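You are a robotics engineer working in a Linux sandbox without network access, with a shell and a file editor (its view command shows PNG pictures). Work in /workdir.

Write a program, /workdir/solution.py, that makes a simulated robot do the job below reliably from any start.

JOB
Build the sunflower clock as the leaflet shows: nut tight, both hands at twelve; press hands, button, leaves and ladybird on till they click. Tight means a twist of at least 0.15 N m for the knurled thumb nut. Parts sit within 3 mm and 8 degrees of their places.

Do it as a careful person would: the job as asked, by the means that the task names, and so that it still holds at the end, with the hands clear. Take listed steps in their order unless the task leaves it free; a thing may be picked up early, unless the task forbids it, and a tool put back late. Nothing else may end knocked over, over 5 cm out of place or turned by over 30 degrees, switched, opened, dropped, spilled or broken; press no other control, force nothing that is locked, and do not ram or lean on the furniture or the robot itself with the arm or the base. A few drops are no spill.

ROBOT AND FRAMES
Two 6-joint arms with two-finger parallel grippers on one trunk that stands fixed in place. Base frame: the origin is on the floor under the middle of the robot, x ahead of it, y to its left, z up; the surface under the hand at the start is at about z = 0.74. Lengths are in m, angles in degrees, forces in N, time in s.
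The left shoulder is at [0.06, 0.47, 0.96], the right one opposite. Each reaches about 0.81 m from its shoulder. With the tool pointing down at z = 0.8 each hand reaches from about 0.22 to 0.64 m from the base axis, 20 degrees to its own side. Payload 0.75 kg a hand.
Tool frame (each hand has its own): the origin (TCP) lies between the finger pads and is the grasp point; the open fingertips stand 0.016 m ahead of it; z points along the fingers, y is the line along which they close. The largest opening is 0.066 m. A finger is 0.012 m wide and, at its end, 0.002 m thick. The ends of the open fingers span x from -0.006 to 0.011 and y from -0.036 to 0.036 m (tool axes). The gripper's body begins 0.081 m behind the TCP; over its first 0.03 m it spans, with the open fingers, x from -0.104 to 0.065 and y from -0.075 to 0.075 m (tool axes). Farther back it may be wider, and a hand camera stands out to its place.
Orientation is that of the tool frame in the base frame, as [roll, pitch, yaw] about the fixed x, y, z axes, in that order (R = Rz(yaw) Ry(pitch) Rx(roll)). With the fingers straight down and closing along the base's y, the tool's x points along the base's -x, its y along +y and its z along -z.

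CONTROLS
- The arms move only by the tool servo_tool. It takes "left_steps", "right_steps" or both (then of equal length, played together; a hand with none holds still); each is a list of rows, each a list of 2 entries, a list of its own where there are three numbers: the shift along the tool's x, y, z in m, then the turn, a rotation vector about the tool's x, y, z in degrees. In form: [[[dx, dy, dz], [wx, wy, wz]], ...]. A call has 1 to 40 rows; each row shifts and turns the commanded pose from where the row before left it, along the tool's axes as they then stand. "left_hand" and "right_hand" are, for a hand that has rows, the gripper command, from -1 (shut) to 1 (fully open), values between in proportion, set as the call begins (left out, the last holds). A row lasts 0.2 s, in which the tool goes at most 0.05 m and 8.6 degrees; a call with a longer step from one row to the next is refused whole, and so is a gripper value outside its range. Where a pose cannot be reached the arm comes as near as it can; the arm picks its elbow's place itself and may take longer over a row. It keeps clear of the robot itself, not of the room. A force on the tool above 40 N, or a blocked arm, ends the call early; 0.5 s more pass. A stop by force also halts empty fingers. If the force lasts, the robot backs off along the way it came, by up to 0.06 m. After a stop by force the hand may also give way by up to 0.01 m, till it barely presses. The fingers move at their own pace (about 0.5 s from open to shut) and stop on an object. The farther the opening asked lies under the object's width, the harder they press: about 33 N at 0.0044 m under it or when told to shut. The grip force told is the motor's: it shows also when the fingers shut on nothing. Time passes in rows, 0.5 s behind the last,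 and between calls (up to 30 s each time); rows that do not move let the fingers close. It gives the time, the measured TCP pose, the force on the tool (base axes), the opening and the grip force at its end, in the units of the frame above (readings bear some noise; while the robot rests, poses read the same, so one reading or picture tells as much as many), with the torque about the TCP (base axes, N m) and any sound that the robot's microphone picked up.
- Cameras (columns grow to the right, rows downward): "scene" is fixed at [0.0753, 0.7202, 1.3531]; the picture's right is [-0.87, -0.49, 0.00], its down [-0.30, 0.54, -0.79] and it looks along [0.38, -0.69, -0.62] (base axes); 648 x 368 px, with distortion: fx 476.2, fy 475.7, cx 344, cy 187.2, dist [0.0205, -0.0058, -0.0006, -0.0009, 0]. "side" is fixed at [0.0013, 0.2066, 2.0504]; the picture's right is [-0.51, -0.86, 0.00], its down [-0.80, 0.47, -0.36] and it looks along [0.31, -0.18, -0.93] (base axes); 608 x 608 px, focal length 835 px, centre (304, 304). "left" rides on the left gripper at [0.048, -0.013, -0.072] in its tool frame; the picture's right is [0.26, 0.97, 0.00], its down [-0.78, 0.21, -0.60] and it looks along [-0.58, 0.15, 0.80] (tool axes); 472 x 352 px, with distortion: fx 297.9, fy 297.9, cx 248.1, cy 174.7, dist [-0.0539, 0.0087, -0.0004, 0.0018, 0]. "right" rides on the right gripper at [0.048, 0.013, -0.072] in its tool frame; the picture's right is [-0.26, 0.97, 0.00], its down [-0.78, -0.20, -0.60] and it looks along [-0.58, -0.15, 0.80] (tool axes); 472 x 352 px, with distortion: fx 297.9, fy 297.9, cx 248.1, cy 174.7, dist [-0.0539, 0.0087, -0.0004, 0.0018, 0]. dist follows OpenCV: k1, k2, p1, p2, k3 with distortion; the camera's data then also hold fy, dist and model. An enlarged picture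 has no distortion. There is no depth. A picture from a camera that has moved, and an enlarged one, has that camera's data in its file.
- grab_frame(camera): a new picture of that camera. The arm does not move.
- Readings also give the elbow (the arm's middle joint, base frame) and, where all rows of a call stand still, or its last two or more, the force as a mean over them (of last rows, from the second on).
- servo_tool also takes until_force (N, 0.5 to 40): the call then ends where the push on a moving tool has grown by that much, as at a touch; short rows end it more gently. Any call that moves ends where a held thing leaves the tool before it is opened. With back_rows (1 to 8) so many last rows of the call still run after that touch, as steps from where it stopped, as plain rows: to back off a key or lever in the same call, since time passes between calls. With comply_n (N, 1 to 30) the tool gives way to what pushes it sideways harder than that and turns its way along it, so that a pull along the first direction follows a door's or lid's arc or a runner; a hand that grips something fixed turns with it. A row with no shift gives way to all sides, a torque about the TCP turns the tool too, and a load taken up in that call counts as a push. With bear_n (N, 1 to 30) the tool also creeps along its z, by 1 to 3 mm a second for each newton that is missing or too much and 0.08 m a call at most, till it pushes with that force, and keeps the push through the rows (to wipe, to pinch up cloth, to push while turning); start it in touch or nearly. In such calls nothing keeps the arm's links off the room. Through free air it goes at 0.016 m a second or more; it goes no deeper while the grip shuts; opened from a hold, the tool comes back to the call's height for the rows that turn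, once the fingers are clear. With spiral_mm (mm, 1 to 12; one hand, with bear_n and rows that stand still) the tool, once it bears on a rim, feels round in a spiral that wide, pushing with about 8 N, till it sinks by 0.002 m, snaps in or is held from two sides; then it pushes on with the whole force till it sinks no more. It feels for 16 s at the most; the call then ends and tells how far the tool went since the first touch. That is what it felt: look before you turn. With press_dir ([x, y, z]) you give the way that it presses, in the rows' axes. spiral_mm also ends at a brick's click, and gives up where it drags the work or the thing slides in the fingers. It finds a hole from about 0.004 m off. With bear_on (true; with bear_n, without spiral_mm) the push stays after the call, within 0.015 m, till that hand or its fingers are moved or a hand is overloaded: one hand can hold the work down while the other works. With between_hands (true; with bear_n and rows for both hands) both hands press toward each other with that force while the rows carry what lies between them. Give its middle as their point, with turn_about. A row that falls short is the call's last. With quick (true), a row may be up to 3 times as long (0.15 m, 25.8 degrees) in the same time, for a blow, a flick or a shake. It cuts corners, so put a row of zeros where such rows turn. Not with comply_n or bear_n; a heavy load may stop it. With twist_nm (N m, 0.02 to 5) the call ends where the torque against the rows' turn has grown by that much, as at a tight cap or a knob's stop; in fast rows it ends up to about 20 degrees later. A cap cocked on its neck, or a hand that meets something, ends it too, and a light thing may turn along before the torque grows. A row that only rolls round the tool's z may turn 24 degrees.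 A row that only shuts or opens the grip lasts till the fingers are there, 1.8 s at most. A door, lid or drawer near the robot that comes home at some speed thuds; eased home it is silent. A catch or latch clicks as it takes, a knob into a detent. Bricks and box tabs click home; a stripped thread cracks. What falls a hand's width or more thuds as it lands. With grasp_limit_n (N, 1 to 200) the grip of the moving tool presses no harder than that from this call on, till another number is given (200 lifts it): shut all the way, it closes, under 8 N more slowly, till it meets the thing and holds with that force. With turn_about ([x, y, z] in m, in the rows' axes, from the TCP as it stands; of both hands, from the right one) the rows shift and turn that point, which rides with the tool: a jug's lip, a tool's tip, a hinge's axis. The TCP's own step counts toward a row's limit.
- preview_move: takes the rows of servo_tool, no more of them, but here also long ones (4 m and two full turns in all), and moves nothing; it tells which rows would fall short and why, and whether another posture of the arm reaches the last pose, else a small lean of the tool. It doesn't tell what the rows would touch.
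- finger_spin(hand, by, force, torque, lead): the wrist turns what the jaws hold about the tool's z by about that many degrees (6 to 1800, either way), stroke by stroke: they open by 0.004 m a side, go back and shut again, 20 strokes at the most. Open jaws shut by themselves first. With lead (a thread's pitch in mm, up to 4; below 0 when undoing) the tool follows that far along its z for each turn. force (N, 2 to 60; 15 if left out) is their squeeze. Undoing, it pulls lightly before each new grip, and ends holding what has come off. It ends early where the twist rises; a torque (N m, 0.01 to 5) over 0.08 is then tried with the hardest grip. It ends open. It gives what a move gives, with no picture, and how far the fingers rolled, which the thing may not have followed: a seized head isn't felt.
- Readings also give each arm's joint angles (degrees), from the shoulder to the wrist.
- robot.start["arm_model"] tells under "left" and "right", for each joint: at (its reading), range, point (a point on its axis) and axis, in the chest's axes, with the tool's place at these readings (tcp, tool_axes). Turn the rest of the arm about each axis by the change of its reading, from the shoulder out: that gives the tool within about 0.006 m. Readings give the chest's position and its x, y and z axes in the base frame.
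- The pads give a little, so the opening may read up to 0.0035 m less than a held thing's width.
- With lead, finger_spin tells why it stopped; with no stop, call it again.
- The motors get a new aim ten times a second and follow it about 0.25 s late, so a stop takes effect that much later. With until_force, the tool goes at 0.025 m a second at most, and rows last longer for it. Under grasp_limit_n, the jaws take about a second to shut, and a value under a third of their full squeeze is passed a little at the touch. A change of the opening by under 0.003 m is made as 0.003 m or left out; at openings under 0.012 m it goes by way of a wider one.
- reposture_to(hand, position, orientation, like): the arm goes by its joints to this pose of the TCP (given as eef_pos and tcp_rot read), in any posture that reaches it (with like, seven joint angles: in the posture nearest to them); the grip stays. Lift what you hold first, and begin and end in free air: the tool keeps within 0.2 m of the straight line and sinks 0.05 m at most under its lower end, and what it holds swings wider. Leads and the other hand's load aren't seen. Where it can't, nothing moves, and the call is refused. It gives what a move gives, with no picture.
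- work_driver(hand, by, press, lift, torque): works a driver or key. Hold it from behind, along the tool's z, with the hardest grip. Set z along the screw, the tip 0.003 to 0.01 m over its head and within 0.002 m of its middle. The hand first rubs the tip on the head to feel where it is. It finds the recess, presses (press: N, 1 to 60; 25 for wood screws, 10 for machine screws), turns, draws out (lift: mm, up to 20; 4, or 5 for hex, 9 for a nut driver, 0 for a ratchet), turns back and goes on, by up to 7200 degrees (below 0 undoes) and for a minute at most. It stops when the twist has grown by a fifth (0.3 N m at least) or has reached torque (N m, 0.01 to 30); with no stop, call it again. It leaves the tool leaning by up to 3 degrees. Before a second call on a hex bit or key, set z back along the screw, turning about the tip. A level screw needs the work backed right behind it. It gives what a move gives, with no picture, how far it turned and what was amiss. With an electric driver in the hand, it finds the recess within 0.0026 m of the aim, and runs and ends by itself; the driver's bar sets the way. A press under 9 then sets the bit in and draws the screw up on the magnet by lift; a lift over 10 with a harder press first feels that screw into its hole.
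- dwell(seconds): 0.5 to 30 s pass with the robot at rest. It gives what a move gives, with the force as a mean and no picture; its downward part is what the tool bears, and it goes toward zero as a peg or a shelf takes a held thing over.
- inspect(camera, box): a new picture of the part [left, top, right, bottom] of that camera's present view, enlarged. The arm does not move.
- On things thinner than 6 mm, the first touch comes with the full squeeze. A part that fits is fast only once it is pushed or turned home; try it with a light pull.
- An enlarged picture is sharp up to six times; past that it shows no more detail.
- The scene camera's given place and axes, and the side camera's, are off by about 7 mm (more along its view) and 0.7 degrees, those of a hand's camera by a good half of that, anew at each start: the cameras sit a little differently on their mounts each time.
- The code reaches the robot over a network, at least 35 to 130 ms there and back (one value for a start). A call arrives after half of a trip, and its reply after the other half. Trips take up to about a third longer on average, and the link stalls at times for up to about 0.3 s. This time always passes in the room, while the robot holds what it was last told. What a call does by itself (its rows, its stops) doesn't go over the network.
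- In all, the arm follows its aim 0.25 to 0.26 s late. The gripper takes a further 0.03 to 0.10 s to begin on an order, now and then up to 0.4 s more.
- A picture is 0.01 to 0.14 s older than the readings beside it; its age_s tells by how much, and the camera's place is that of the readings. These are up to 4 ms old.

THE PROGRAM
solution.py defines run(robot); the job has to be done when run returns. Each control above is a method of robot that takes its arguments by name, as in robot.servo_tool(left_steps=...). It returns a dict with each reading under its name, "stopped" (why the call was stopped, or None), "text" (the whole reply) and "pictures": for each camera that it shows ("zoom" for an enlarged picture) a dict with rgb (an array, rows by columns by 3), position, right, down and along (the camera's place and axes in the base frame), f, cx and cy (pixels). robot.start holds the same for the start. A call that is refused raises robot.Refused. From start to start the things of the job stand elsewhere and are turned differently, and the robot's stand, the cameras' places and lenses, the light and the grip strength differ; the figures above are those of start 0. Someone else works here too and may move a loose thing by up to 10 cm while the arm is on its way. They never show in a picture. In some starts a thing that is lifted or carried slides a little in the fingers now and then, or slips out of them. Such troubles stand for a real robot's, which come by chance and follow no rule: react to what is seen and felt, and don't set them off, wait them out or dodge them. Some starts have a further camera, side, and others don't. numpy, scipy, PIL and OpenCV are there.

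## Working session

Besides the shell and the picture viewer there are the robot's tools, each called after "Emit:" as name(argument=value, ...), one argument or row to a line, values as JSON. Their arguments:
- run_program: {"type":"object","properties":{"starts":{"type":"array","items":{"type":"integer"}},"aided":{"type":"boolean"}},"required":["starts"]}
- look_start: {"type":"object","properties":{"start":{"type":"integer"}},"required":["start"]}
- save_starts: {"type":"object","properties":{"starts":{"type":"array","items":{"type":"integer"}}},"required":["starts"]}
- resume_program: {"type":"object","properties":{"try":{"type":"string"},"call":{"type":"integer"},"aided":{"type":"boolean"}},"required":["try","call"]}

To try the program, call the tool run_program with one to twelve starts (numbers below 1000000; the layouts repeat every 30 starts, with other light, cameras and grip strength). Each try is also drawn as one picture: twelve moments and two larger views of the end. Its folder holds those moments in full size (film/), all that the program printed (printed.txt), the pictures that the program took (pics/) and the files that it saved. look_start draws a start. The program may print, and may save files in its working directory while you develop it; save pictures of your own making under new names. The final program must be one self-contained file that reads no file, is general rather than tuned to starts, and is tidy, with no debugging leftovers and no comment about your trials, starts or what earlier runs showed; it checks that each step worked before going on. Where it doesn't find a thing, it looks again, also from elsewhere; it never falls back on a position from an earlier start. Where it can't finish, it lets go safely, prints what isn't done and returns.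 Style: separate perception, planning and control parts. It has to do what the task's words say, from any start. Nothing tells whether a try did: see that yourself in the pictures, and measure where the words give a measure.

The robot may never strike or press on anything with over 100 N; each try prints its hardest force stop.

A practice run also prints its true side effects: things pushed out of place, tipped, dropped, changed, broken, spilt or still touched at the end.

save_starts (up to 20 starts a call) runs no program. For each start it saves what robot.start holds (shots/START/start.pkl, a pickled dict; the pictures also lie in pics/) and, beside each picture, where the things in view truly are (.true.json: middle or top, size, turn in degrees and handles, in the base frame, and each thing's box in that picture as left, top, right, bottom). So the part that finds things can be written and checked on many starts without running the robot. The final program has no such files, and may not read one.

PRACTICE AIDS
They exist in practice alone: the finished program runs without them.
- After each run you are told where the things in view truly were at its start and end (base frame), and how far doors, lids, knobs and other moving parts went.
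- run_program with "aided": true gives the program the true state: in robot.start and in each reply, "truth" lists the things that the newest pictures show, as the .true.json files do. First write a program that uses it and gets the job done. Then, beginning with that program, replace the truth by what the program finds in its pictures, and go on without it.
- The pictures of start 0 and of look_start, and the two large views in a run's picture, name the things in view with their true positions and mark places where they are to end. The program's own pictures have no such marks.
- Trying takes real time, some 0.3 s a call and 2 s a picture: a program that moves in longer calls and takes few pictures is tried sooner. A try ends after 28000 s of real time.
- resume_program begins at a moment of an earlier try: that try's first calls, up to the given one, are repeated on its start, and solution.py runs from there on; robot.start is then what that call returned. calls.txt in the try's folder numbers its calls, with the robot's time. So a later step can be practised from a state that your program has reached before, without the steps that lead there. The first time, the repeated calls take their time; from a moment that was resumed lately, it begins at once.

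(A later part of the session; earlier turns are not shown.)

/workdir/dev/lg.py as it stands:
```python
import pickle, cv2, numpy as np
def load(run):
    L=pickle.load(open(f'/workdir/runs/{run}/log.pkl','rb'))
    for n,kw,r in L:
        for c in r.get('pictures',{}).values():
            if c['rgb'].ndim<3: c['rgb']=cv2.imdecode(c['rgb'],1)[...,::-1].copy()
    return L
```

```bash
cd /workdir; cat src/25_scene.py src/30_kin.py src/40_arm.py
```

```text
# =============================================================================
# Perception: what is where
# =============================================================================

class Part(Body):
    """A part of the kit. Its frame rides on nothing while it lies loose, else on a hand or on the stalk."""

    def __init__(self, kind, pose):
        super().__init__(kind.solids, Frame(pose))
        self.kind = kind
        self.certainty = 0.0

    @property
    def pose(self):
        return self.frame.world()

    def surroundings(self, margin):
        hull = self.world_hull()
        return np.vstack([hull + margin * way for way in np.vstack([np.eye(3), -np.eye(3)])[[0, 1, 3, 4]]])


FIXED = 1e-3


def lying(shift, turn_by):
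    """The slack of a thing that lies flat."""
    return [shift, shift, FIXED, FIXED, FIXED, turn_by]


def loose(shift, turn_by):
    return [shift] * 3 + [turn_by] * 3


class Scene:
    """The parts and the other things on the table, as the hands' cameras show them."""

    def __init__(self, arms):
        self.arms = arms
        self.parts = {}
        self.table_colours = {}
        self.strangers = np.zeros((0, 2))

    def hiders(self):
        return [*self.parts.values(), *(body for arm in self.arms for body in (arm.palm, *arm.fingers.values()))]

    def riding(self, frame):
        return [part for part in self.parts.values() if part.frame.parent is frame]

    def colour_view(self, arm, view):
        if arm not in self.table_colours:
            self.table_colours[arm] = table_colour(view)
        return ColourView(view, self.table_colours[arm])

    def calibrate(self, arm, slack=4.0):
        """Finds how the camera sits on the hand from where it sees the fingers; returns how well they fit."""
        fingers = list(arm.fingers.values())
        view = arm.picture()
        fit = Fit([view], fingers, self.hiders(), {arm.camera: loose(slack, 0.1 * slack)})
        if slack > 1:
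            fit.catch(view, fingers[0], 0.012).refine((20, 12, 8))
        if fit.refine((5, 3, 2)).agreement() < 0.75:
            fit.undo()
            return False
        return True

    def spot(self, arm, kinds):
        """Looks for these parts in what the hand's camera shows now, and keeps the likeliest of each."""
        colours = self.colour_view(arm, arm.picture())
        for kind in kinds:
            for merit, pose in colours.candidates(kind)[:3]:
                known = self.parts.pop(kind, None)
                same = known and norm(known.pose[:2, 3] - pose[:2, 3]) < 0.025
                taken = any(norm(apply(p.pose, p.kind.skin)[:, :2] - pose[:2, 3]).min() < 6 * MM
                            for p in self.parts.values() if p.certainty > 0.75 and p.kind is not STALK)
                part = None if taken or (same and known.certainty > 0.8) else self.examine(arm, kind, pose)
                best = max(filter(None, (known, part)), key=lambda p: p.certainty, default=None)
                if best:
                    self.parts[kind] = best
        colours.view.frame = Frame(arm.camera.world())
        return colours

    def examine(self, arm, kind, pose):
        """The part, if an enlarged picture bears it out near that pose."""
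        part = Part(kind, pose)
        view = arm.picture(part.surroundings(0.015))
        hiders, tool = self.hiders() + [part], arm.pose
        slack = {part.frame: lying(10, 10), arm.tool: [1, 1, 2, 2, 2, FIXED] if part.radius > 0.05 else loose(0.3, 0.2)}
        Fit([view], [part], hiders, slack).catch(view, part, 0.012).refine((14, 10, 6, 4))
        trials, found = [], part.pose
        for other in (np.eye(4), *kind.lookalikes):
            part.frame.local = found @ other
            fit = Fit([view], [part], hiders, {part.frame: lying(3, 3)}).refine((6, 3))
            trials.append((fit.agreement(), part.pose))
        part.frame.local = max(trials, key=lambda trial: trial[0])[1]
        fit = Fit([view], [part], hiders, slack).refine((4, 2))
        shown = len(fit.matches()) / max(len(Outline(view, part, [part]).points), 1)
        colour = self.colour_view(arm, view).share(part, kind.colours, hiders)
        part.certainty = fit.agreement() * min(1, 0.3 + shown) * min(1, 0.4 + colour)
        if part.certainty < 0.55:
            arm.tool.local = tool
            return None
        return part

    def map_strangers(self, views):
        """Notes where coloured things stand that are no part of the kit."""
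        vivid, bare = np.zeros(MAP_SHAPE, bool), np.zeros(MAP_SHAPE, bool)
        for colours in views:
            mask = 1 - colours.mask(PLAIN)
            _, blobs = cv2.connectedComponents(mask)
            pixels = colours.view.project(np.vstack([apply(p.pose, p.kind.skin) for p in self.parts.values()]))
            columns, rows = np.round(pixels[colours.view.inside(pixels)]).astype(int).T
            mask[np.isin(blobs, blobs[rows, columns])] = 0
            vivid |= cv2.morphologyEx(colours.from_above(mask, 0), cv2.MORPH_OPEN, disc_mask(5 * MM)) > 0
            bare |= cv2.erode(colours.from_above(colours.mask(['table']), 0), disc_mask(8 * MM)) > 0
        self.strangers = MAP_CORNER + np.argwhere((vivid & ~bare)[::3, ::3])[:, ::-1] * 3 * CELL

    def sight(self, arm, part, doubt):
        """Measures a part on the table, which may be that far off, and the hand's pose with it."""
        view = arm.picture(part.surroundings(doubt + 5 * MM))
        fit = Fit([view], [part], self.hiders(), {part.frame: lying(doubt / MM, 3), arm.tool: [1, 1, 2, 1, 1, 0.3]})
        if doubt > 3 * MM:
            fit.catch(view, part, doubt)
        return self.keep(fit.refine((12, 8, 4, 2)), part)

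    def sight_held(self, arm, part, doubt):
        """Measures how a part sits in the hand."""
        view = arm.picture(part.surroundings(doubt + 3 * MM))
        fit = Fit([view], [part], self.hiders(), {part.frame: loose(doubt / MM, 1.5 * doubt / MM)})
        return self.keep(fit.catch(view, part, doubt).refine((14, 10, 6, 4, 2)), part)

    @staticmethod
    def keep(fit, part):
        if fit.agreement(part) < 0.5:
            fit.undo()
            return False
        return True


# =============================================================================
# Planning: the arm's kinematics
# =============================================================================

class Kinematics:
    """One arm's six joints, from the model that the robot gives."""
    WEIGHTS = np.repeat([1.0, 0.15], 3)

    def __init__(self, model, chest):
        real = self.real = [k for k, axis in enumerate(model['axis']) if any(axis)]
        self.zero = np.radians(model['at'])[real]
        self.limits = np.radians(model['range'])[real].T
        self.points = apply(chest, np.array(model['point'])[real])
        self.axes = unit(np.array(model['axis'])[real]) @ chest[:3, :3].T
        self.tool = chest @ pose_of(model['tcp'], nearest_rotation(np.array(model['tool_axes']).T))
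        self.shoulder, elbow, wrist = self.points[[1, 2, 4]]
        links = np.array([elbow - self.shoulder, wrist - elbow, self.tool[:3, 3] - wrist])
        self.lengths = norm(links)
        self.bearing = bearing_of(wrist - self.shoulder)
        self.slopes = np.arctan2(links[:, 2], links @ heading(self.bearing))

    def forward(self, joints):
        """The tool's pose and its Jacobian in base axes."""
        pose, points, axes = np.eye(4), [], []
        for point, axis, angle in zip(self.points, self.axes, joints - self.zero):
            points.append(apply(pose, point))
            axes.append(pose[:3, :3] @ axis)
            rotation = turn(axis * angle)
            pose = pose @ pose_of(point - rotation @ point, rotation)
        pose, axes = pose @ self.tool, np.array(axes)
        return pose, np.vstack([np.cross(axes, pose[:3, 3] - points).T, axes.T])

    def pose(self, joints):
        return self.forward(joints)[0]

    def correction(self, joints, target, damping=1e-4):
        """A step of the joints toward the target that stays small where the wrist is stretched, and the error."""
        pose, jacobian = self.forward(joints)
        error = self.WEIGHTS * np.r_[target[:3, 3] - pose[:3, 3], turn_vector(target[:3, :3] @ pose[:3, :3].T)]
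        jacobian = self.WEIGHTS[:, None] * jacobian
        return np.linalg.solve(jacobian.T @ jacobian + damping * np.eye(6), jacobian.T @ error), norm(error)

    def solve(self, target, joints, offsets=0.0):
        """The joints near the given ones that come closest to the target, and how far they miss it."""
        for _ in range(15):
            step, miss = self.correction(joints, target)
            if miss < 0.02 * MM:
                break
            joints = np.clip(joints + step * min(1, 0.5 / max(np.abs(step).max(), 1e-9)),
                             *self.limits + offsets)
        return joints, miss

    def rough_posture(self, target):
        """The joints, with the elbow up and the forearm unrolled, that put the wrist where the target needs it."""
        away = target[:3, 3] - self.lengths[2] * target[:3, 2] - self.shoulder
        bearing, rise = bearing_of(away), np.arctan2(away[2], np.hypot(*away[:2]))
        bend = np.arccos(min(norm(away) / self.lengths[:2].sum(), 1))
        slopes = [rise + bend, rise - bend, np.arctan2(target[2, 2], target[:3, 2] @ heading(bearing))]
        joints = self.zero.copy()
        joints[0] += np.sign(self.axes[0, 2]) * wrap(bearing - self.bearing)
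        joints[[1, 2, 4]] -= np.diff(np.r_[0, slopes - self.slopes])
        roll = yaw_of(target @ HANGING) - yaw_of(self.tool @ HANGING) - bearing + self.bearing
        joints[3], joints[5] = 0, wrap(joints[5] + np.sign(self.axes[5, 2]) * roll)
        return joints

    def leeway(self, joints):
        """How far the joints stay from their limits and the elbow from straight, as an angle at the shoulder."""
        spare = np.minimum(joints - self.limits[0], self.limits[1] - joints) * [1, 1, 1, 1, 1, 0.5]
        bend = joints[2] - self.zero[2] + self.slopes[0] - self.slopes[1]
        return min(spare.min(), 0.5 * (bend - 15 * DEG))


# =============================================================================
# Control: one arm with its hand and camera
# =============================================================================

def camera_pose(picture):
    return pose_of(picture['position'], nearest_rotation(np.c_[picture['right'], picture['down'], picture['along']]))


class Arm:
    """Moves one hand to true poses.

    The readings are off from the truth, and the joints stay behind their command. The first error is learned from
    the fits that move the frame `tool`, the second from the moves themselves, for each joint and direction.
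    """
    PLAY = np.radians([0.2, 0.6, 0.5, 0.2, 0.3, 0.2])
    ROW_SHIFT, ROW_TURN, ROWS = 0.04, 7.5 * DEG, 40

    def __init__(self, robot, side):
        start = robot.start
        self.robot, self.side = robot, side
        chest = pose_of(start['chest position'], nearest_rotation(np.array(start['chest axes']).T))
        self.kinematics = Kinematics(start['arm_model'][side], chest)
        self.lens = start['pictures'][side]
        self.joints = self.kinematics.zero
        self.offsets, self.remainder = np.zeros(6), np.eye(4)
        self.tool = Frame(self.kinematics.tool)
        self.told_camera = inverse(self.read_pose(start)) @ camera_pose(self.lens)
        self.camera = Frame(self.told_camera, self.tool)
        self.fingers = {s: Body([finger_shape(s), finger_root(s)], Frame(np.eye(4), self.tool)) for s in (-1, 1)}
        self.palm = Body([PALM], self.tool)
        self.note(start)
        self.command = self.joints
        self.ways = np.ones(6, int)
        self.leads = np.array([-self.PLAY, self.PLAY])

    # -- readings ---------------------------------------------------------------------------------------------------

    def read_pose(self, reply):
        angles = reply[f'{self.side}_tcp_rot']
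        return pose_of(reply[f'{self.side}_eef_pos'], Rotation.from_euler('xyz', angles, degrees=True).as_matrix())

    def note(self, reply):
        self.reply = reply
        self.gap = reply[f'{self.side}_finger_gap']
        for side, finger in self.fingers.items():
            finger.frame.local = flat_pose(0, side * self.gap / 2)
        self.note_pose(self.read_pose(reply), np.radians(reply[f'{self.side}_joint angles'])[self.kinematics.real])

    def note_pose(self, read_pose, near):
        self.learn()
        self.joints = self.kinematics.solve(read_pose, near)[0]
        self.tool.local = self.true_pose(self.joints)

    def learn(self):
        """Takes what the fits have changed in the tool's pose into the joints' offsets."""
        step, _ = self.kinematics.correction(self.joints + self.offsets, self.tool.local, damping=2e-3)
        self.offsets = self.offsets + step
        self.remainder = inverse(self.kinematics.pose(self.joints + self.offsets)) @ self.tool.local

    def true_pose(self, joints):
        return self.kinematics.pose(joints + self.offsets) @ self.remainder

    def joints_for(self, pose, near=None):
        """The joint readings at which the tool truly has that pose, or comes nearest to it."""
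        self.learn()
        pose = pose @ inverse(self.remainder)
        near = self.kinematics.rough_posture(pose) if near is None else near + self.offsets
        return self.kinematics.solve(pose, near, self.offsets)[0] - self.offsets

    @property
    def pose(self):
        return self.tool.local

    def picture(self, points=None):
        """A picture that is enlarged to the given points."""
        full = np.array(self.lens['rgb'].shape[1::-1])
        corner, size = np.zeros(2), full
        if points is not None:
            local = apply(inverse(self.camera.world()), points)
            pixels = self.lens['f'] * local[:, :2] / np.maximum(local[:, 2:], 0.01) + [self.lens['cx'], self.lens['cy']]
            low, high = np.clip([pixels.min(0), pixels.max(0)], 0, full)
            size = full * np.clip(((high - low) / full).max(), 1 / 6, 1)
            corner = np.clip((low + high - size) / 2, 0, full - size)
        box = [int(round(value)) for value in (*corner, *(corner + size))]
        picture = self.robot.inspect(camera=self.side, box=box)['pictures']['zoom']
        self.note_pose(camera_pose(picture) @ inverse(self.told_camera), self.joints)
        return View(picture, self.camera)

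    # -- moves ------------------------------------------------------------------------------------------------------

    def rows(self, commands, pace=1.0):
        """The rows that take the command through these joint angles."""
        rows, pose = [], self.kinematics.pose(self.command)
        for command in commands:
            step = step_between(pose, self.kinematics.pose(command))
            count = max(norm(step[:3]) / self.ROW_SHIFT, norm(step[3:]) / self.ROW_TURN,
                        np.abs(command - self.command).max() / self.ROW_TURN) / pace
            for joints in np.linspace(self.command, command, int(count) + 2)[1:]:
                step = step_between(pose, self.kinematics.pose(joints))
                rows.append([step[:3].tolist(), np.degrees(step[3:]).tolist()])
                pose = nudge(pose, step)
            self.command = command
        return rows

    def play(self, rows, **options):
        """Plays the rows; returns whether they all ran."""
        for first in range(0, len(rows), self.ROWS):
            self.note(self.robot.servo_tool(**{f'{self.side}_steps': rows[first:first + self.ROWS]}, **options))
            if self.reply['stopped']:
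                self.command = self.joints
                return False
        return True

    def follow(self, path, pace=1.0, free=True, **options):
        """Goes through these joint angles. In free air, what the joints fall short by is made up for next time."""
        commands, before, start = [], self.joints, self.joints
        for joints in path:
            self.ways = np.where(np.abs(joints - before) > 0.06 * DEG, joints > before, self.ways)
            commands.append(joints + self.leads[self.ways, range(6)])
            before = joints
        ran = self.play(self.rows(commands, pace), **options)
        if ran and free:
            short = np.clip(path[-1] - self.joints, -2 * DEG, 2 * DEG)
            self.leads[self.ways, range(6)] += 0.7 * short
            self.leads[1 - self.ways, range(6)] += 0.7 * short * np.clip(np.abs(path[-1] - start) / (10 * DEG), 0.2, 1)
        return ran

    def line(self, pose, start=None):
        """The joint angles along the straight way to the pose."""
        self.learn()
        path = [self.joints if start is None else start]
        origin = self.true_pose(path[0])
        step = step_between(origin, pose)
        for share in np.linspace(0, 1, int(norm(step[:3]) / 0.03) + 2)[1:]:
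            path.append(self.joints_for(nudge(origin, step * share), path[-1]))
        return path[1:]

    def glide(self, pose, pace=1.0, free=True, **options):
        return self.follow(self.line(pose), pace, free, **options)

    def set_gap(self, gap, **options):
        hand = float(np.clip(2 * gap / FULL_OPENING - 1, -1, 1))
        self.play([[[0, 0, 0], [0, 0, 0]]] * 2, **{f'{self.side}_hand': hand}, **options)
```

```bash
cd /workdir; cat src/35_plan.py; cat tmp/p1.py; cat dev/nw.py dev/common.py dev/xbase.py
```

```text
# =============================================================================
# Planning: grips, places and ways
# =============================================================================

@dataclass
class Move:
    """One arm takes a part and sets it down at the goal, a pose on the table or on the stalk."""
    cost: float
    arm: object
    pinch: Pinch
    hold: np.ndarray        # the tool's pose in the part's frame
    goal: np.ndarray = None


def hold_of(pinch, tilt):
    """The tool's pose in the part's frame; a tilt leans the camera's side down, which lengthens the reach."""
    over = flat_pose(*np.array([pinch.x, pinch.y, pinch.z]) * MM, pinch.bearing * DEG)
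    lean = pose_of(np.sin(tilt * DEG) * np.array([-4, 0, 5]) * MM, turn((0, tilt * DEG, 0)))
    return over @ lean @ HANGING @ pose_of(-FINGERTIPS)


def opening_for(pinch):
    return min(pinch.width * MM + 18 * MM, FULL_OPENING)


def footprint(kind, pose):
    return apply(pose, kind.rim)


def clock_footprint(pose):
    """The table that the finished clock covers."""
    return np.vstack([footprint(STALK, pose)] + [footprint(kind, pose @ kind.seat_pose()) for kind in (RING, LEAVES)])


def room_map(point_sets):
    """For each cell of the table, how far it is from the nearest of the points."""
    free = np.ones(MAP_SHAPE, np.uint8)
    for points in point_sets:
        free[cells_of(points)] = 0
    return cv2.distanceTransform(free, cv2.DIST_L2, 5) * CELL


def shortfall(value, wanted, step):
    return (np.maximum(wanted - value, 0) / step) ** 2


def cheapest(moves):
    return min((move for move in moves if np.isfinite(move.cost)), key=lambda move: move.cost, default=None)


class Planner:
    """Chooses where the clock is built, which hand takes a part and how, and where parts wait.

    It only uses the table within the outline of where the kit lay at first, and takes a leaning card to stand
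    right behind that.
    """
    FINGERS = {side: (finger_shape(side), finger_root(side)) for side in (-1, 1)}
    EASY_REACH = 0.54
    STRANGER_HEIGHTS = (0.02, 0.04, 0.06)
    CLOCK_MARGIN = 20 * MM

    def __init__(self, scene):
        self.scene, self.arms = scene, scene.arms
        points = np.vstack([footprint(part.kind, part.pose)[:, :2] for part in scene.parts.values()])
        self.area = ConvexHull(points).equations
        ys = np.arange(-0.45, 0.6, 0.015)
        far = self.area[self.area[:, 0] > 0.7]
        xs = (-(np.outer(ys, far[:, 1]) + far[:, 2]) / far[:, 0]).min(1).clip(0.55, points[:, 0].max()) + 0.025
        self.card = np.vstack([np.c_[xs + 0.5 * h, ys, np.full(len(ys), TABLE_Z + h)] for h in np.arange(0, 0.27, 0.02)])
        self.site = None

    # -- what a pose costs ------------------------------------------------------------------------------------------

    def obstacles(self, without=None):
        strangers = self.scene.strangers
        columns = [np.c_[strangers, np.full(len(strangers), TABLE_Z + h)] for h in self.STRANGER_HEIGHTS]
        parts = [footprint(part.kind, part.pose) for part in self.scene.parts.values() if part is not without]
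        return np.vstack([self.card, *columns, *parts])

    def clearance(self, pose, opening, obstacles):
        """How far the hand at that pose stays from the obstacles, and its body from the table."""
        points = apply(inverse(pose), obstacles[norm(obstacles - pose[:3, 3]) < 0.2])
        gaps = [apply(pose, block.corners)[:, 2] - TABLE_Z + 5 * MM for block in (PALM, CAMERA_HOUSING)]
        gaps += [block.distance(points) for block in (PALM, CAMERA_HOUSING)]
        for side, blocks in self.FINGERS.items():
            gaps += [block.distance(points - [0, side * opening / 2, 0]) for block in blocks]
        return np.concatenate(gaps).min()

    @staticmethod
    def strain(arm, pose):
        """Grows as the arm nears the end of its reach or has to roll its forearm."""
        joints = arm.kinematics.rough_posture(pose) - arm.offsets * [0, 1, 1, 0, 0, 0]
        leeway = arm.kinematics.leeway(joints)
        sideways = abs(pose[:3, 2] @ heading(bearing_of(pose[:3, 3] - arm.kinematics.shoulder) + np.pi / 2))
        roll = np.arctan2(sideways, abs(np.sin(joints[4])) + 0.1)
        if leeway < -1 * DEG or roll > 55 * DEG:
            return np.inf
        return shortfall(leeway, 15 * DEG, 6 * DEG) + shortfall(leeway, 5 * DEG, 2 * DEG) + (roll / (40 * DEG)) ** 2

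    def cost(self, arm, pose, opening, obstacles):
        strain = self.strain(arm, pose)
        if np.isinf(strain):
            return strain
        clearance = self.clearance(pose, opening, obstacles)
        return strain + shortfall(clearance, 14 * MM, 8 * MM) + shortfall(clearance, 3 * MM, 2 * MM)

    def grips(self, part, tilts):
        """The ways to take the part, the best first."""
        obstacles, moves = self.obstacles(part), []
        for arm, pinch, tilt in itertools.product(self.arms, part.kind.pinches, tilts):
            hold = hold_of(pinch, tilt)
            cost = self.cost(arm, part.pose @ hold, opening_for(pinch), obstacles) + (tilt / 25) ** 2 + pinch.cost
            if np.isfinite(cost):
                moves.append(Move(cost, arm, pinch, hold))
        return sorted(moves, key=lambda move: move.cost)

    def transfer(self, part, goals, tilts):
        """The best way to bring the part to one of the goals with a single grip."""
        obstacles, grips, moves = self.obstacles(part), self.grips(part, tilts), []
        for arm in self.arms:
            for grip in [grip for grip in grips if grip.arm is arm][:1 if part.kind.period == 0 else None]:
                moves += [replace(grip, goal=goal, cost=grip.cost + self.cost(
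                    arm, goal @ grip.hold, grip.pinch.width * MM + 6 * MM, obstacles)) for goal in goals]
        return cheapest(moves)

    def mounting(self, part):
        """The best way to take the part and put it on the stalk."""
        seat = self.scene.parts[STALK].pose @ part.kind.seat_pose()
        goals = [seat @ flat_pose(0, 0, 0, angle * DEG) for angle in range(0, 360, part.kind.period or 15)]
        return self.transfer(part, goals, (0, 12, 22) if part.kind in (RING, DIAL) else (0,))

    # -- places on the table ----------------------------------------------------------------------------------------

    def overhang(self, points):
        return (points[..., :2] @ self.area[:, :2].T + self.area[:, 2]).max((-1, -2))

    def in_the_way(self, points, margin, without):
        room = room_map([points])
        return [part for part in self.scene.parts.values() if part not in without and part.frame.parent is None
                and look_up(room, footprint(part.kind, part.pose)).min() < margin]

    def choose_site(self):
        """Where the stalk is to lie: both hands reach straight down on its shaft, its stem points to the leaves' side."""
        stalk = self.scene.parts[STALK]
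        side = 1 if LEAVES not in self.scene.parts else np.sign(self.scene.parts[LEAVES].pose[1, 3])
        rooms = {part: room_map([footprint(part.kind, part.pose)])
                 for part in self.scene.parts.values() if part is not stalk}
        strangers = room_map([self.scene.strangers])

        def cost(pose):
            reach = max(norm((pose[:3, 3] - arm.kinematics.shoulder)[:2]) for arm in self.arms)
            stem = side * wrap(yaw_of(pose) - np.pi / 2)
            covered = clock_footprint(pose)
            moved = sum(1 + (part.radius / 0.05) ** 2 for part, room in rooms.items()
                        if look_up(room, covered).min() < self.CLOCK_MARGIN)
            return (shortfall(-reach, -0.525, 0.02) + (wrap(stem - 110 * DEG) / (40 * DEG)) ** 4 + moved
                    + shortfall(-self.overhang(footprint(STALK, pose)), -5 * MM, 7 * MM)
                    + shortfall(look_up(strangers, covered).min(), 0.03, 5 * MM) + (pose is not stalk.pose))

        sites = [flat_pose(x, y, TABLE_Z, side * stem * DEG + np.pi / 2) for x in np.arange(0.27, 0.395, 0.01)
                 for y in np.arange(-0.05, 0.055, 0.01) for stem in range(70, 151, 10)]
        self.site = min([stalk.pose, *sites], key=cost)

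    def builders(self, kind):
        """The arms that reach the part's place on the clock."""
        seat = (self.site @ kind.seat_pose())[:3, 3] if kind.seat else self.site[:3, 3]
        reaches = {arm: norm((seat - arm.kinematics.shoulder)[:2]) for arm in self.arms}
        return [arm for arm in self.arms if reaches[arm] < max(min(reaches.values()), 0.57) + MM]

    def parking(self, part, reserved=(), may_displace=False):
        """The best way to set the part down at a free place, from which it can be built in or is nearer to that."""
        kind, others = part.kind, [other for other in self.scene.parts.values() if other is not part]
        small = [other for other in others if may_displace and other.radius < 0.04 and other.frame.parent is None]
        kept = [footprint(other.kind, other.pose) for other in others if other not in small]
        kept += [self.scene.strangers, *reserved] + ([clock_footprint(self.site)] if kind is not STALK else [])
        room = room_map(kept)
        small_rooms = [room_map([footprint(other.kind, other.pose)]) for other in small]
        places = np.array([(x, y, TABLE_Z) for x in np.arange(0.2, 0.65, 0.012) for y in np.arange(-0.35, 0.5, 0.012)])
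        places = places[self.overhang(places[:, None]) < 0]
        outline = kind.rim[::max(1, len(kind.rim) // 150)]
        pinches = np.array([(pinch.x, pinch.y, 0) for pinch in kind.pinches]) * MM
        wanted = 0.012 if part.radius > 0.05 else 0.028
        grips, obstacles, moves = self.grips(part, (0, 15, 25, 33, 40, 46, 52)), self.obstacles(part), []
        for arm in self.arms:
            shoulder = arm.kinematics.shoulder
            for grip in [grip for grip in grips if grip.arm is arm][:5]:
                for spin in (0,) if kind.period == 0 else (0, -25, 25):
                    yaws = (yaw_of(part.pose) + spin * DEG + np.arctan2(*(places - shoulder).T[1::-1])
                            - bearing_of(part.pose[:3, 3] - shoulder))
                    turns = Rotation.from_rotvec(np.outer(yaws, UP)).as_matrix()
                    points, fingertips, wrists = (places[:, None] + np.einsum('nij,kj->nki', turns, local) for local in (
                        outline, pinches, [grip.hold[:3, 3] - arm.kinematics.lengths[2] * grip.hold[:3, 2]]))
                    reach = np.min([norm((fingertips - builder.kinematics.shoulder)[..., :2]).min(1)
                                    for builder in self.builders(kind)], axis=0)
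                    gap = look_up(room, points).min(1)
                    costs = (np.maximum(reach - self.EASY_REACH, 0) / 0.01 + shortfall(gap, wanted, 8 * MM)
                             + np.where(gap < 6 * MM, np.inf, 0) + shortfall(-self.overhang(points), 0, 6 * MM)
                             + sum(2.0 * (look_up(other, points).min(1) < wanted) for other in small_rooms)
                             + norm(places - part.pose[:3, 3]) / 0.1)
                    stretch = norm(wrists[:, 0] - shoulder)
                    ranks = costs + shortfall(-stretch, -0.55, 0.015) + shortfall(stretch, 0.3, 0.03)
                    for best in np.argsort(ranks)[:4]:
                        goal = pose_of(places[best], turns[best])
                        cost = self.cost(arm, goal @ grip.hold, opening_for(grip.pinch), obstacles)
                        moves.append(replace(grip, goal=goal, cost=grip.cost + costs[best] + cost))
        return cheapest(moves)

    # -- ways -------------------------------------------------------------------------------------------------------

    def way(self, arm, goal, load=None):
        """Joint angles that go up, across and down to the goal, as low as is clear of everything."""
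        obstacles = self.obstacles(load)
        carried = load and Block(apply(load.frame.local, load.hull) / MM)
        low_points = np.vstack([FINGERTIPS[None]] + ([carried.corners] if load else []))

        def raised(pose, height):
            return shifted(pose, UP * max(0, TABLE_Z + height - apply(pose, low_points)[:, 2].min()))

        def clearance(joints):
            pose = arm.true_pose(joints)
            gap = self.clearance(pose, arm.gap, obstacles)
            return min(gap, carried.distance(apply(inverse(pose), obstacles)).min()) if load else gap

        options = []
        for height, timing in itertools.product((0.045, 0.075, 0.135) if load else (0.135,), (1, 0.35, 3)):
            rise, above = arm.line(raised(arm.pose, height)), raised(goal, height)
            first, last = rise[-1], arm.joints_for(above)
            across = []
            for share in np.linspace(0, 1, int(np.abs((last - first) / [1, 1, 2, 3, 3, 3]).max() / (4 * DEG)) + 2)[1:]:
                joints = first + (last - first) * np.r_[[share] * 5, share ** timing]
                pose = arm.true_pose(joints)
                level = (1 - share) * arm.true_pose(first)[2, 3] + share * above[2, 3]
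                across.append(arm.joints_for(shifted(pose, UP * (level - pose[2, 3])), joints))
            gap = min(clearance(joints) for joints in across)
            options.append((min(gap, 15 * MM), -len(options), rise + across + arm.line(goal, across[-1])))
            if gap >= 15 * MM:
                break
        return max(options)[2]

    @staticmethod
    def lookout(arm, target, distance=0.27, dip=17 * DEG):
        """A pose from which the hand's camera sees the target between the fingers, from its shoulder's side."""
        ray = unit(np.array([0, 0, 0.02]) - arm.camera.local[:3, 3])
        tilt = np.pi / 2 - dip - np.arctan2(-ray[0], ray[2])
        rotation = turn(UP * bearing_of(arm.kinematics.shoulder - target)) @ turn((0, tilt, 0)) @ HANGING[:3, :3]
        return pose_of(target - rotation @ (arm.camera.local[:3, 3] + distance * ray), rotation)
exec(open('/workdir/dev/nw.py').read())
import time
COL=dict(zip(KIT,[(0,140,0),(0,120,255),(0,220,220),(30,60,110),(150,150,150),(0,0,255),(255,0,0),(0,160,200),(100,220,100),(80,0,180)]))
ims=[]
for s in map(int,sys.argv[1:]) if sys.argv[1:] else range(30):
    t0=time.time(); r=Fake(s); arms=[Arm(r,h) for h in ('left','right')]; sc=Scene(arms); T=layout(s)
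    for n,t in T.items():
        if n in KINDS: sc.parts[KINDS[n]]=Part(KINDS[n],truth_pose(t))
    sc.strangers=np.vstack([np.zeros((0,2))]+[circle(t['size'][0]/2,16)+t['centre'][:2] for n,t in T.items() if n not in KINDS and n!='leaflet'])
    pl=Planner(sc); pl.choose_site(); log=[]
    im=np.full((240,380,3),255,np.uint8)
    def px(p): p=np.atleast_2d(p); return np.int32(np.c_[(0.6-p[:,1])*380,(0.76-p[:,0])*380])
    def show(p,fill):
        for so in p.solids:
            l=so.loops[0] if isinstance(so,Prism) else circle(so.profile[0,0])+so.centre[:2]
            q=[px(apply(p.pose,np.c_[l,0*l[:,0]]))]
            cv2.fillPoly(im,q,COL[p.kind]) if fill else cv2.polylines(im,q,True,COL[p.kind])
    for p in sc.parts.values(): show(p,False)
    def do(p,m,tag=''):
        if m is None: log.append(f'{p.kind.name} NONE'); return False
        t=np.arccos(-m.hold[2,2])/DEG; log.append(f'{tag}{p.kind.name.split()[0][:4]}:{m.arm.side[0]}{t:.0f}/{m.cost:.0f}'); cv2.line(im,tuple(px(p.pose[:3,3])[0]),tuple(px(m.goal[:3,3])[0]),(0,0,0)); p.frame.local=m.goal; return True
    def relay(p):
        m=pl.parking(p,may_displace=p.radius>0.05)
        if m:
            fp=footprint(p.kind,m.goal)
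            for b in pl.in_the_way(fp,0.008,[p]): do(b,pl.parking(b,[fp]),'x')
        return do(p,m)
    st=sc.parts[STALK]
    for b in pl.in_the_way(clock_footprint(pl.site),pl.CLOCK_MARGIN,[st]): relay(b)
    for k in range(3):
        if st.pose is pl.site: break
        m=pl.transfer(st,[pl.site],(0,15,25,33))
        if m and m.cost<14: do(st,m,'S')
        else: relay(st)
    for k in STEPS:
        p=sc.parts[k]
        for i in range(4):
            m=pl.mounting(p)
            if m and m.cost<7+2*i: break
            relay(p)
        show(p,True)
        if m is None: log.append(k.name+' FAIL'); continue
        if m.cost>4: log.append(f'[{k.name[:4]} {m.cost:.0f}]')
        p.frame.local=m.goal; p.frame.attach(st.frame)
    show(st,True); cv2.putText(im,str(s),(4,16),0,0.5,(0,0,0)); cv2.rectangle(im,(0,0),(379,239),(0,0,0)); ims.append(im)
    print(s,pl.site[:2,3],round(yaw_of(pl.site)/DEG-90)%360,' '.join(log),f'{time.time()-t0:.0f}s',flush=True)
montage(ims,5,'tmp/a.png')
import sys,json,pickle,glob; sys.path.insert(0,'/workdir/dev')
from lg import *; from mont import montage
for f in sorted(glob.glob('/workdir/src/*.py')): exec(compile(open(f).read(),f,'exec'))
exec(open('/workdir/dev/common.py').read())
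np.set_printoptions(precision=2,suppress=True,linewidth=200)
def layout(s):
    T={}
    for f in glob.glob(f'/workdir/shots/{s%30}/pics/*.true.json'):
        d=json.load(open(f))
        for t in (d if isinstance(d,list) else d.get('things',d)): T[t['name']]=t
    return T
def undist(c):
    K=np.array([[c['f'],0,c['cx']-0.5],[0,c.get('fy',c['f']),c['cy']-0.5],[0,0,1]]); K2=K.copy(); K2[1,1]=c['f']
    d=dict(c); d['rgb']=cv2.undistort(c['rgb'],K,np.array(c['dist']),None,K2); return d
class Fake:
    def __init__(s,n): s.start=pickle.load(open(f'/workdir/shots/{n}/start.pkl','rb'))
KINDS={'clock stalk':STALK,'large petal ring':RING,'numbered petal ring':DIAL,'seed disc':DISC,'knurled thumb nut':NUT,'short hour hand':HOUR,'long minute hand':MINUTE,'centre button':BUTTON,'leaf pair':LEAVES,'foam ladybird':LADYBIRD}
OFF={STALK:57.3,HOUR:-16.0,MINUTE:-27.5}
U=np.repeat([MM,DEG],3)
def truth_pose(t):
    return flat_pose(*t['centre'][:2],t['foot_top_z'][0],t['yaw']*DEG)@flat_pose(0,OFF.get(KINDS[t['name']],0)*MM)
def draw(view,outlines,z=1,text=''):
    im=cv2.resize(view.rgb[...,::-1],None,fx=z,fy=z,interpolation=cv2.INTER_CUBIC)
    for o in outlines:
        if o.view is not view: continue
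        px=o.projected()[0]; m=o.matches() if o.found is not None else np.zeros(len(px),bool)
        for p,k in zip(px,m): cv2.circle(im,tuple(np.int32(((p+0.5)*z-0.5)*8)),7,(0,255,0) if k else (255,0,255),-1,cv2.LINE_AA,3)
    if text: cv2.putText(im,text,(3,13),0,0.42,(0,0,0),3,cv2.LINE_AA); cv2.putText(im,text,(3,13),0,0.42,(255,255,255),1,cv2.LINE_AA)
    return im
import numpy as np, pickle, time, cv2
from scipy.spatial.transform import Rotation as Rot
LOG=[]
class X:
    def __init__(s,robot):
        s.r=robot; s.last=robot.start; s.log=[('start',{},robot.start)]
    def call(s,name,**kw):
        t=time.time(); r=getattr(s.r,name)(**kw); r=dict(r); r['_dt']=time.time()-t
        if 'left_eef_pos' in r: s.last=r
        q=dict(r)
        if 'pictures' in q: q['pictures']={k:{a:(b if a!='rgb' else cv2.imencode('.png',b[...,::-1])[1]) for a,b in v.items()} for k,v in r['pictures'].items()}
        s.log.append((name,kw,q)); return r
    def pose(s,h):
        return np.array(s.last[h+'_eef_pos']),Rot.from_euler('xyz',s.last[h+'_tcp_rot'],degrees=True).as_matrix()
    def rows(s,p0,R0,p1,R1,step=0.04,ang=8):
        w=Rot.from_matrix(R0.T@R1).as_rotvec()
        n=int(max(1,np.ceil(np.linalg.norm(p1-p0)/step),np.ceil(np.degrees(np.linalg.norm(w))/ang)))
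        out=[];R=R0
        for i in range(n):
            out.append([(R.T@(p1-p0)/n).tolist(),np.degrees(w/n).tolist()]); R=R@Rot.from_rotvec(w/n).as_matrix()
        return out
    def go(s,h,p,R=None,**kw):
        p0,R0=s.pose(h)
        if R is None: R=R0
        return s.call('servo_tool',**{h+'_steps':s.rows(p0,R0,np.array(p,float),R,step=kw.pop('step',0.04))},**kw)
    def save(s):
        s.log[0]=('start',{},{k:v for k,v in s.log[0][2].items() if k!='pictures'})
        pickle.dump(s.log,open('log.pkl','wb'))
def down(yaw=0,tilt=0):
    return Rot.from_euler('z',yaw,degrees=True).as_matrix()@Rot.from_euler('y',-tilt,degrees=True).as_matrix()@np.diag([-1.,1,-1])
def proj(c,P):
    P=np.atleast_2d(P)-np.array(c['position']); x=P@np.array(c['right']); y=P@np.array(c['down']); z=P@np.array(c['along'])
    a,b=x/z,y/z; d=c.get('dist')
    if d is not None:
        r2=a*a+b*b; k=1+d[0]*r2+d[1]*r2*r2
        a,b=a*k+2*d[2]*a*b+d[3]*(r2+2*a*a), b*k+d[2]*(r2+2*b*b)+2*d[3]*a*b
    return np.c_[c['f']*a+c['cx'],c.get('fy',c['f'])*b+c['cy']]
def zbox(c,uv,z):
    H,W=c['rgb'].shape[:2]; w,h=W/z,H/z
    l=np.clip(uv[0]-w/2,0,W-w); t=np.clip(uv[1]-h/2,0,H-h)
    return [int(round(v)) for v in (l,t,l+w,t+h)]
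class JA:
    "arm with tracked command"
    def __init__(s,x,h):
        s.x=x; s.h=h; st=x.r.start
        s.k=Kinematics(st['arm_model'][h],pose_of(st['chest position'],np.array(st['chest axes']).T)); s.cmd=s.read(); s.q=s.k.solve(s.cmd,s.k.zero)
    def read(s): p,R=s.x.pose(s.h); return pose_of(p,R)
    def to(s,T,step=0.04,extra=[],**kw):
        rows=[]
        for t in (T if isinstance(T,list) else [T]):
            rows+=s.x.rows(s.cmd[:3,3],s.cmd[:3,:3],t[:3,3],t[:3,:3],step=step); s.cmd=t.copy()
            q=s.k.solve(t,s.q); s.q=q if q is not None else s.q
        r=s.x.call('servo_tool',**{s.h+'_steps':rows+extra},**kw); s.x.log[-1][1]['_qcmd']=s.q.copy(); s.x.log[-1][1]['_cmd']=s.cmd.copy(); return r
    def toq(s,q,**kw): return s.to([s.k.forward(a)[0] for a in q] if isinstance(q,list) else s.k.forward(q)[0],**kw)
def fixed_shots(x,T):
    for cam in ('scene','side'):
        r=x.call('grab_frame',camera=cam); c=r['pictures'][cam]
        for t in r['truth']: T[t['name']]=t
        for n,t in list(T.items())[:10]:
            uv=proj(c,t['centre'])[0]
            d=np.linalg.norm(np.array(t['centre'])-c['position']); px=max(t['size'])*c['f']/d*1.1+12
            x.call('inspect',camera=cam,box=zbox(c,uv,min(6,c['rgb'].shape[0]/px))); x.log[-1][1]['_name']=n
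```

View /workdir/start0/pics/000_scene.png

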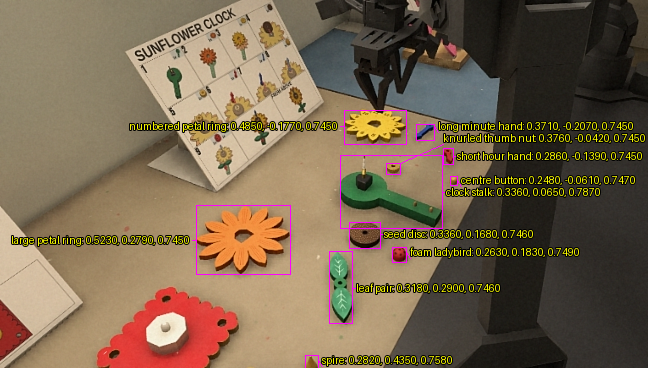

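View /workdir/start0/pics/000_left.png

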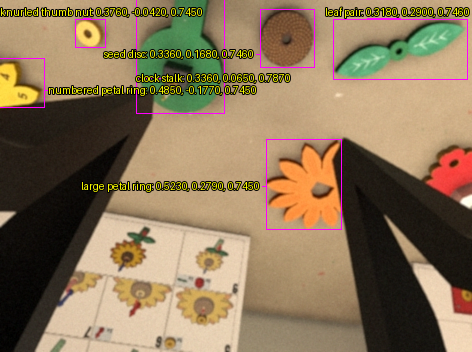

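```bash
cd /workdir; ls runs | tail -5; ls runs/$(ls runs | tail -1); cat solution.py | tail -60; cat dev/lg.py dev/mont.py; python3 -c "
import json,glob
d=json.load(open('shots/0/pics/000_side.true.json'))
print(json.dumps(d)[:3500])"
```

```text
009_start0
009_start8
010_start0
010_start3
010_start8
calls.txt
film
film.png
pics
printed.txt
solution.py
def down(yaw=0,tilt=0):
    return Rot.from_euler('z',yaw,degrees=True).as_matrix()@Rot.from_euler('y',-tilt,degrees=True).as_matrix()@np.diag([-1.,1,-1])
def proj(c,P):
    P=np.atleast_2d(P)-np.array(c['position']); x=P@np.array(c['right']); y=P@np.array(c['down']); z=P@np.array(c['along'])
    a,b=x/z,y/z; d=c.get('dist')
    if d is not None:
        r2=a*a+b*b; k=1+d[0]*r2+d[1]*r2*r2
        a,b=a*k+2*d[2]*a*b+d[3]*(r2+2*a*a), b*k+d[2]*(r2+2*b*b)+2*d[3]*a*b
    return np.c_[c['f']*a+c['cx'],c.get('fy',c['f'])*b+c['cy']]
def zbox(c,uv,z):
    H,W=c['rgb'].shape[:2]; w,h=W/z,H/z
    l=np.clip(uv[0]-w/2,0,W-w); t=np.clip(uv[1]-h/2,0,H-h)
    return [int(round(v)) for v in (l,t,l+w,t+h)]
class JA:
    "arm with tracked command"
    def __init__(s,x,h):
        s.x=x; s.h=h; st=x.r.start
        s.k=Kinematics(st['arm_model'][h],pose_of(st['chest position'],np.array(st['chest axes']).T)); s.cmd=s.read(); s.q=s.k.solve(s.cmd,s.k.zero)
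    def read(s): p,R=s.x.pose(s.h); return pose_of(p,R)
    def to(s,T,step=0.04,extra=[],**kw):
        rows=[]
        for t in (T if isinstance(T,list) else [T]):
            rows+=s.x.rows(s.cmd[:3,3],s.cmd[:3,:3],t[:3,3],t[:3,:3],step=step); s.cmd=t.copy()
            q=s.k.solve(t,s.q); s.q=q if q is not None else s.q
        r=s.x.call('servo_tool',**{s.h+'_steps':rows+extra},**kw); s.x.log[-1][1]['_qcmd']=s.q.copy(); s.x.log[-1][1]['_cmd']=s.cmd.copy(); return r
    def toq(s,q,**kw): return s.to([s.k.forward(a)[0] for a in q] if isinstance(q,list) else s.k.forward(q)[0],**kw)
def fixed_shots(x,T):
    for cam in ('scene','side'):
        r=x.call('grab_frame',camera=cam); c=r['pictures'][cam]
        for t in r['truth']: T[t['name']]=t
        for n,t in list(T.items())[:10]:
            uv=proj(c,t['centre'])[0]
            d=np.linalg.norm(np.array(t['centre'])-c['position']); px=max(t['size'])*c['f']/d*1.1+12
            x.call('inspect',camera=cam,box=zbox(c,uv,min(6,c['rgb'].shape[0]/px))); x.log[-1][1]['_name']=n
def run(robot):
    x=X(robot); rng=np.random.default_rng(1)
    A=JA(x,'left'); B=JA(x,'right')
    B.to(pose_of([0.30,-0.45,1.0],down(20)))
    base=pose_of([0.33,0.0,0.89],down(-60))
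    A.to(base); q0=A.q.copy()
    print(x.call('preview_move',left_steps=[[[0,0,0.01],[0,0,0]]])['text'])
    def readq(): return A.k.solve(A.read(),q0)
    Z=[[[0,0,0],[0,0,0]]]
    up=A.k.solve(shifted(base,UP*0.02),q0)-q0; print('up',np.degrees(up))
    s=np.sign(up); s[[0,3,5]]=1
    amp=np.radians([1.0,2.0,1.4,1.2,1.2,1.2])
    def methods(name,q):
        if name=='B1': return [q+s*amp*2,q+s*amp*2,q]
        if name=='B4': return [q+s*amp*2]+[q+s*amp*k for k in (2,1.5,1,0.5,0)]
        if name=='C1': return [q+s*amp*k for k in (1.5,-1.3,1.1,-0.95,0.8,-0.65,0.5,-0.35,0.2,0)]
        if name=='C2': return [q+s*amp*k for k in np.repeat((1.2,-1.05,0.9,-0.8,0.7,-0.6,0.5,-0.4,0.3,-0.2,0),2)]
        if name=='C3': return [q+s*amp*k*(-1)**i for i,k in enumerate(np.r_[np.linspace(1.3,0.15,24),0])]
    for name in ('B1','B4','C1','C2','C3'):
        E=[];Q=[];D=[]
        for t in range(16):
            T=shifted(base,rng.uniform(-3,3,3)*MM); q=A.k.solve(T,q0)
            A.toq(methods(name,q),extra=Z); p=A.read()[:3,3]
            E.append((A.read()[:3,3]-T[:3,3])/MM@base[:3,:3]); Q.append(np.degrees(readq()-q))
            if t%4==0: x.call('dwell',seconds=3); D.append((A.read()[:3,3]-p)/MM)
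        print(name,'mean',np.mean(E,0).round(2),'sd',np.std(E,0).round(2),'q',np.mean(Q,0).round(2),np.std(Q,0).round(2),'creep',np.abs(D).max(0).round(1))
import pickle, cv2, numpy as np
def load(run):
    L=pickle.load(open(f'/workdir/runs/{run}/log.pkl','rb'))
    for n,kw,r in L:
        for c in r.get('pictures',{}).values():
            if c['rgb'].ndim<3: c['rgb']=cv2.imdecode(c['rgb'],1)[...,::-1].copy()
    return L
import sys, cv2, numpy as np
def montage(ims, cols, out, w=None):
    ims=[cv2.imread(i) if isinstance(i,str) else i for i in ims]
    if w: ims=[cv2.resize(i,(w,int(i.shape[0]*w/i.shape[1])),interpolation=cv2.INTER_AREA if w<i.shape[1] else cv2.INTER_CUBIC) for i in ims]
    H=max(i.shape[0] for i in ims); W=max(i.shape[1] for i in ims)
    rows=(len(ims)+cols-1)//cols
    M=np.zeros((rows*H,cols*W,3),np.uint8)
    for k,i in enumerate(ims):
        M[k//cols*H:k//cols*H+i.shape[0],k%cols*W:k%cols*W+i.shape[1]]=i
    cv2.imwrite(out,M)
if __name__=='__main__':
    montage(sys.argv[4:],int(sys.argv[2]),sys.argv[1],int(sys.argv[3]) or None)
{"time_s": 0.0, "things": [{"name": "clock stalk", "centre": [0.336, 0.065, 0.787], "size": [0.091, 0.205, 0.095], "yaw": -93.0, "tilt": 0, "foot_top_z": [0.74, 0.835], "box": [233, 330, 315, 449]}, {"name": "large petal ring", "centre": [0.523, 0.279, 0.745], "size": [0.158, 0.158, 0.011], "yaw": -100.0, "tilt": 0, "foot_top_z": [0.74, 0.751], "box": [55, 309, 157, 406]}, {"name": "numbered petal ring", "centre": [0.485, -0.177, 0.745], "size": [0.148, 0.148, 0.011], "yaw": 172.0, "tilt": 0, "foot_top_z": [0.74, 0.751], "box": [313, 209, 379, 283]}, {"name": "seed disc", "centre": [0.336, 0.168, 0.746], "size": [0.056, 0.056, 0.012], "yaw": -102.0, "tilt": 0, "foot_top_z": [0.74, 0.752], "box": [202, 402, 238, 438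]}, {"name": "knurled thumb nut", "centre": [0.376, -0.042, 0.745], "size": [0.027, 0.027, 0.01], "yaw": 170.0, "tilt": 0, "foot_top_z": [0.74, 0.75], "box": [313, 327, 329, 344]}, {"name": "short hour hand", "centre": [0.286, -0.139, 0.745], "size": [0.018, 0.05, 0.01], "yaw": 30.0, "tilt": 0, "foot_top_z": [0.74, 0.749], "box": [393, 338, 410, 365]}, {"name": "long minute hand", "centre": [0.371, -0.207, 0.745], "size": [0.018, 0.073, 0.01], "yaw": -9.0, "tilt": 0, "foot_top_z": [0.74, 0.749], "box": [387, 279, 427, 299]}, {"name": "centre button", "centre": [0.248, -0.061, 0.747], "size": [0.015, 0.015, 0.014], "yaw": 34.0, "tilt": 0, "foot_top_z": [0.74, 0.753], "box": [367, 389, 377, 400]}, {"name": "leaf pair", "centre": [0.318, 0.29, 0.746], "size": [0.136, 0.043, 0.012], "yaw": -66.0, "tilt": 0, "foot_top_z": [0.74, 0.752], "box": [145, 439, 180, 504]}, {"name": "foam ladybird", "centre": [0.263, 0.183, 0.749], "size": [0.023, 0.023, 0.018], "yaw": -142.0, "tilt": 0, "foot_top_z": [0.74, 0.758], "box": [227, 456, 242, 472]}, {"name": "spire", "centre": [0.282, 0.435, 0.758], "size": [0.017, 0.017, 0.036], "yaw": -90.0, "tilt": 0, "foot_top_z": [0.74, 0.776]}]}
```

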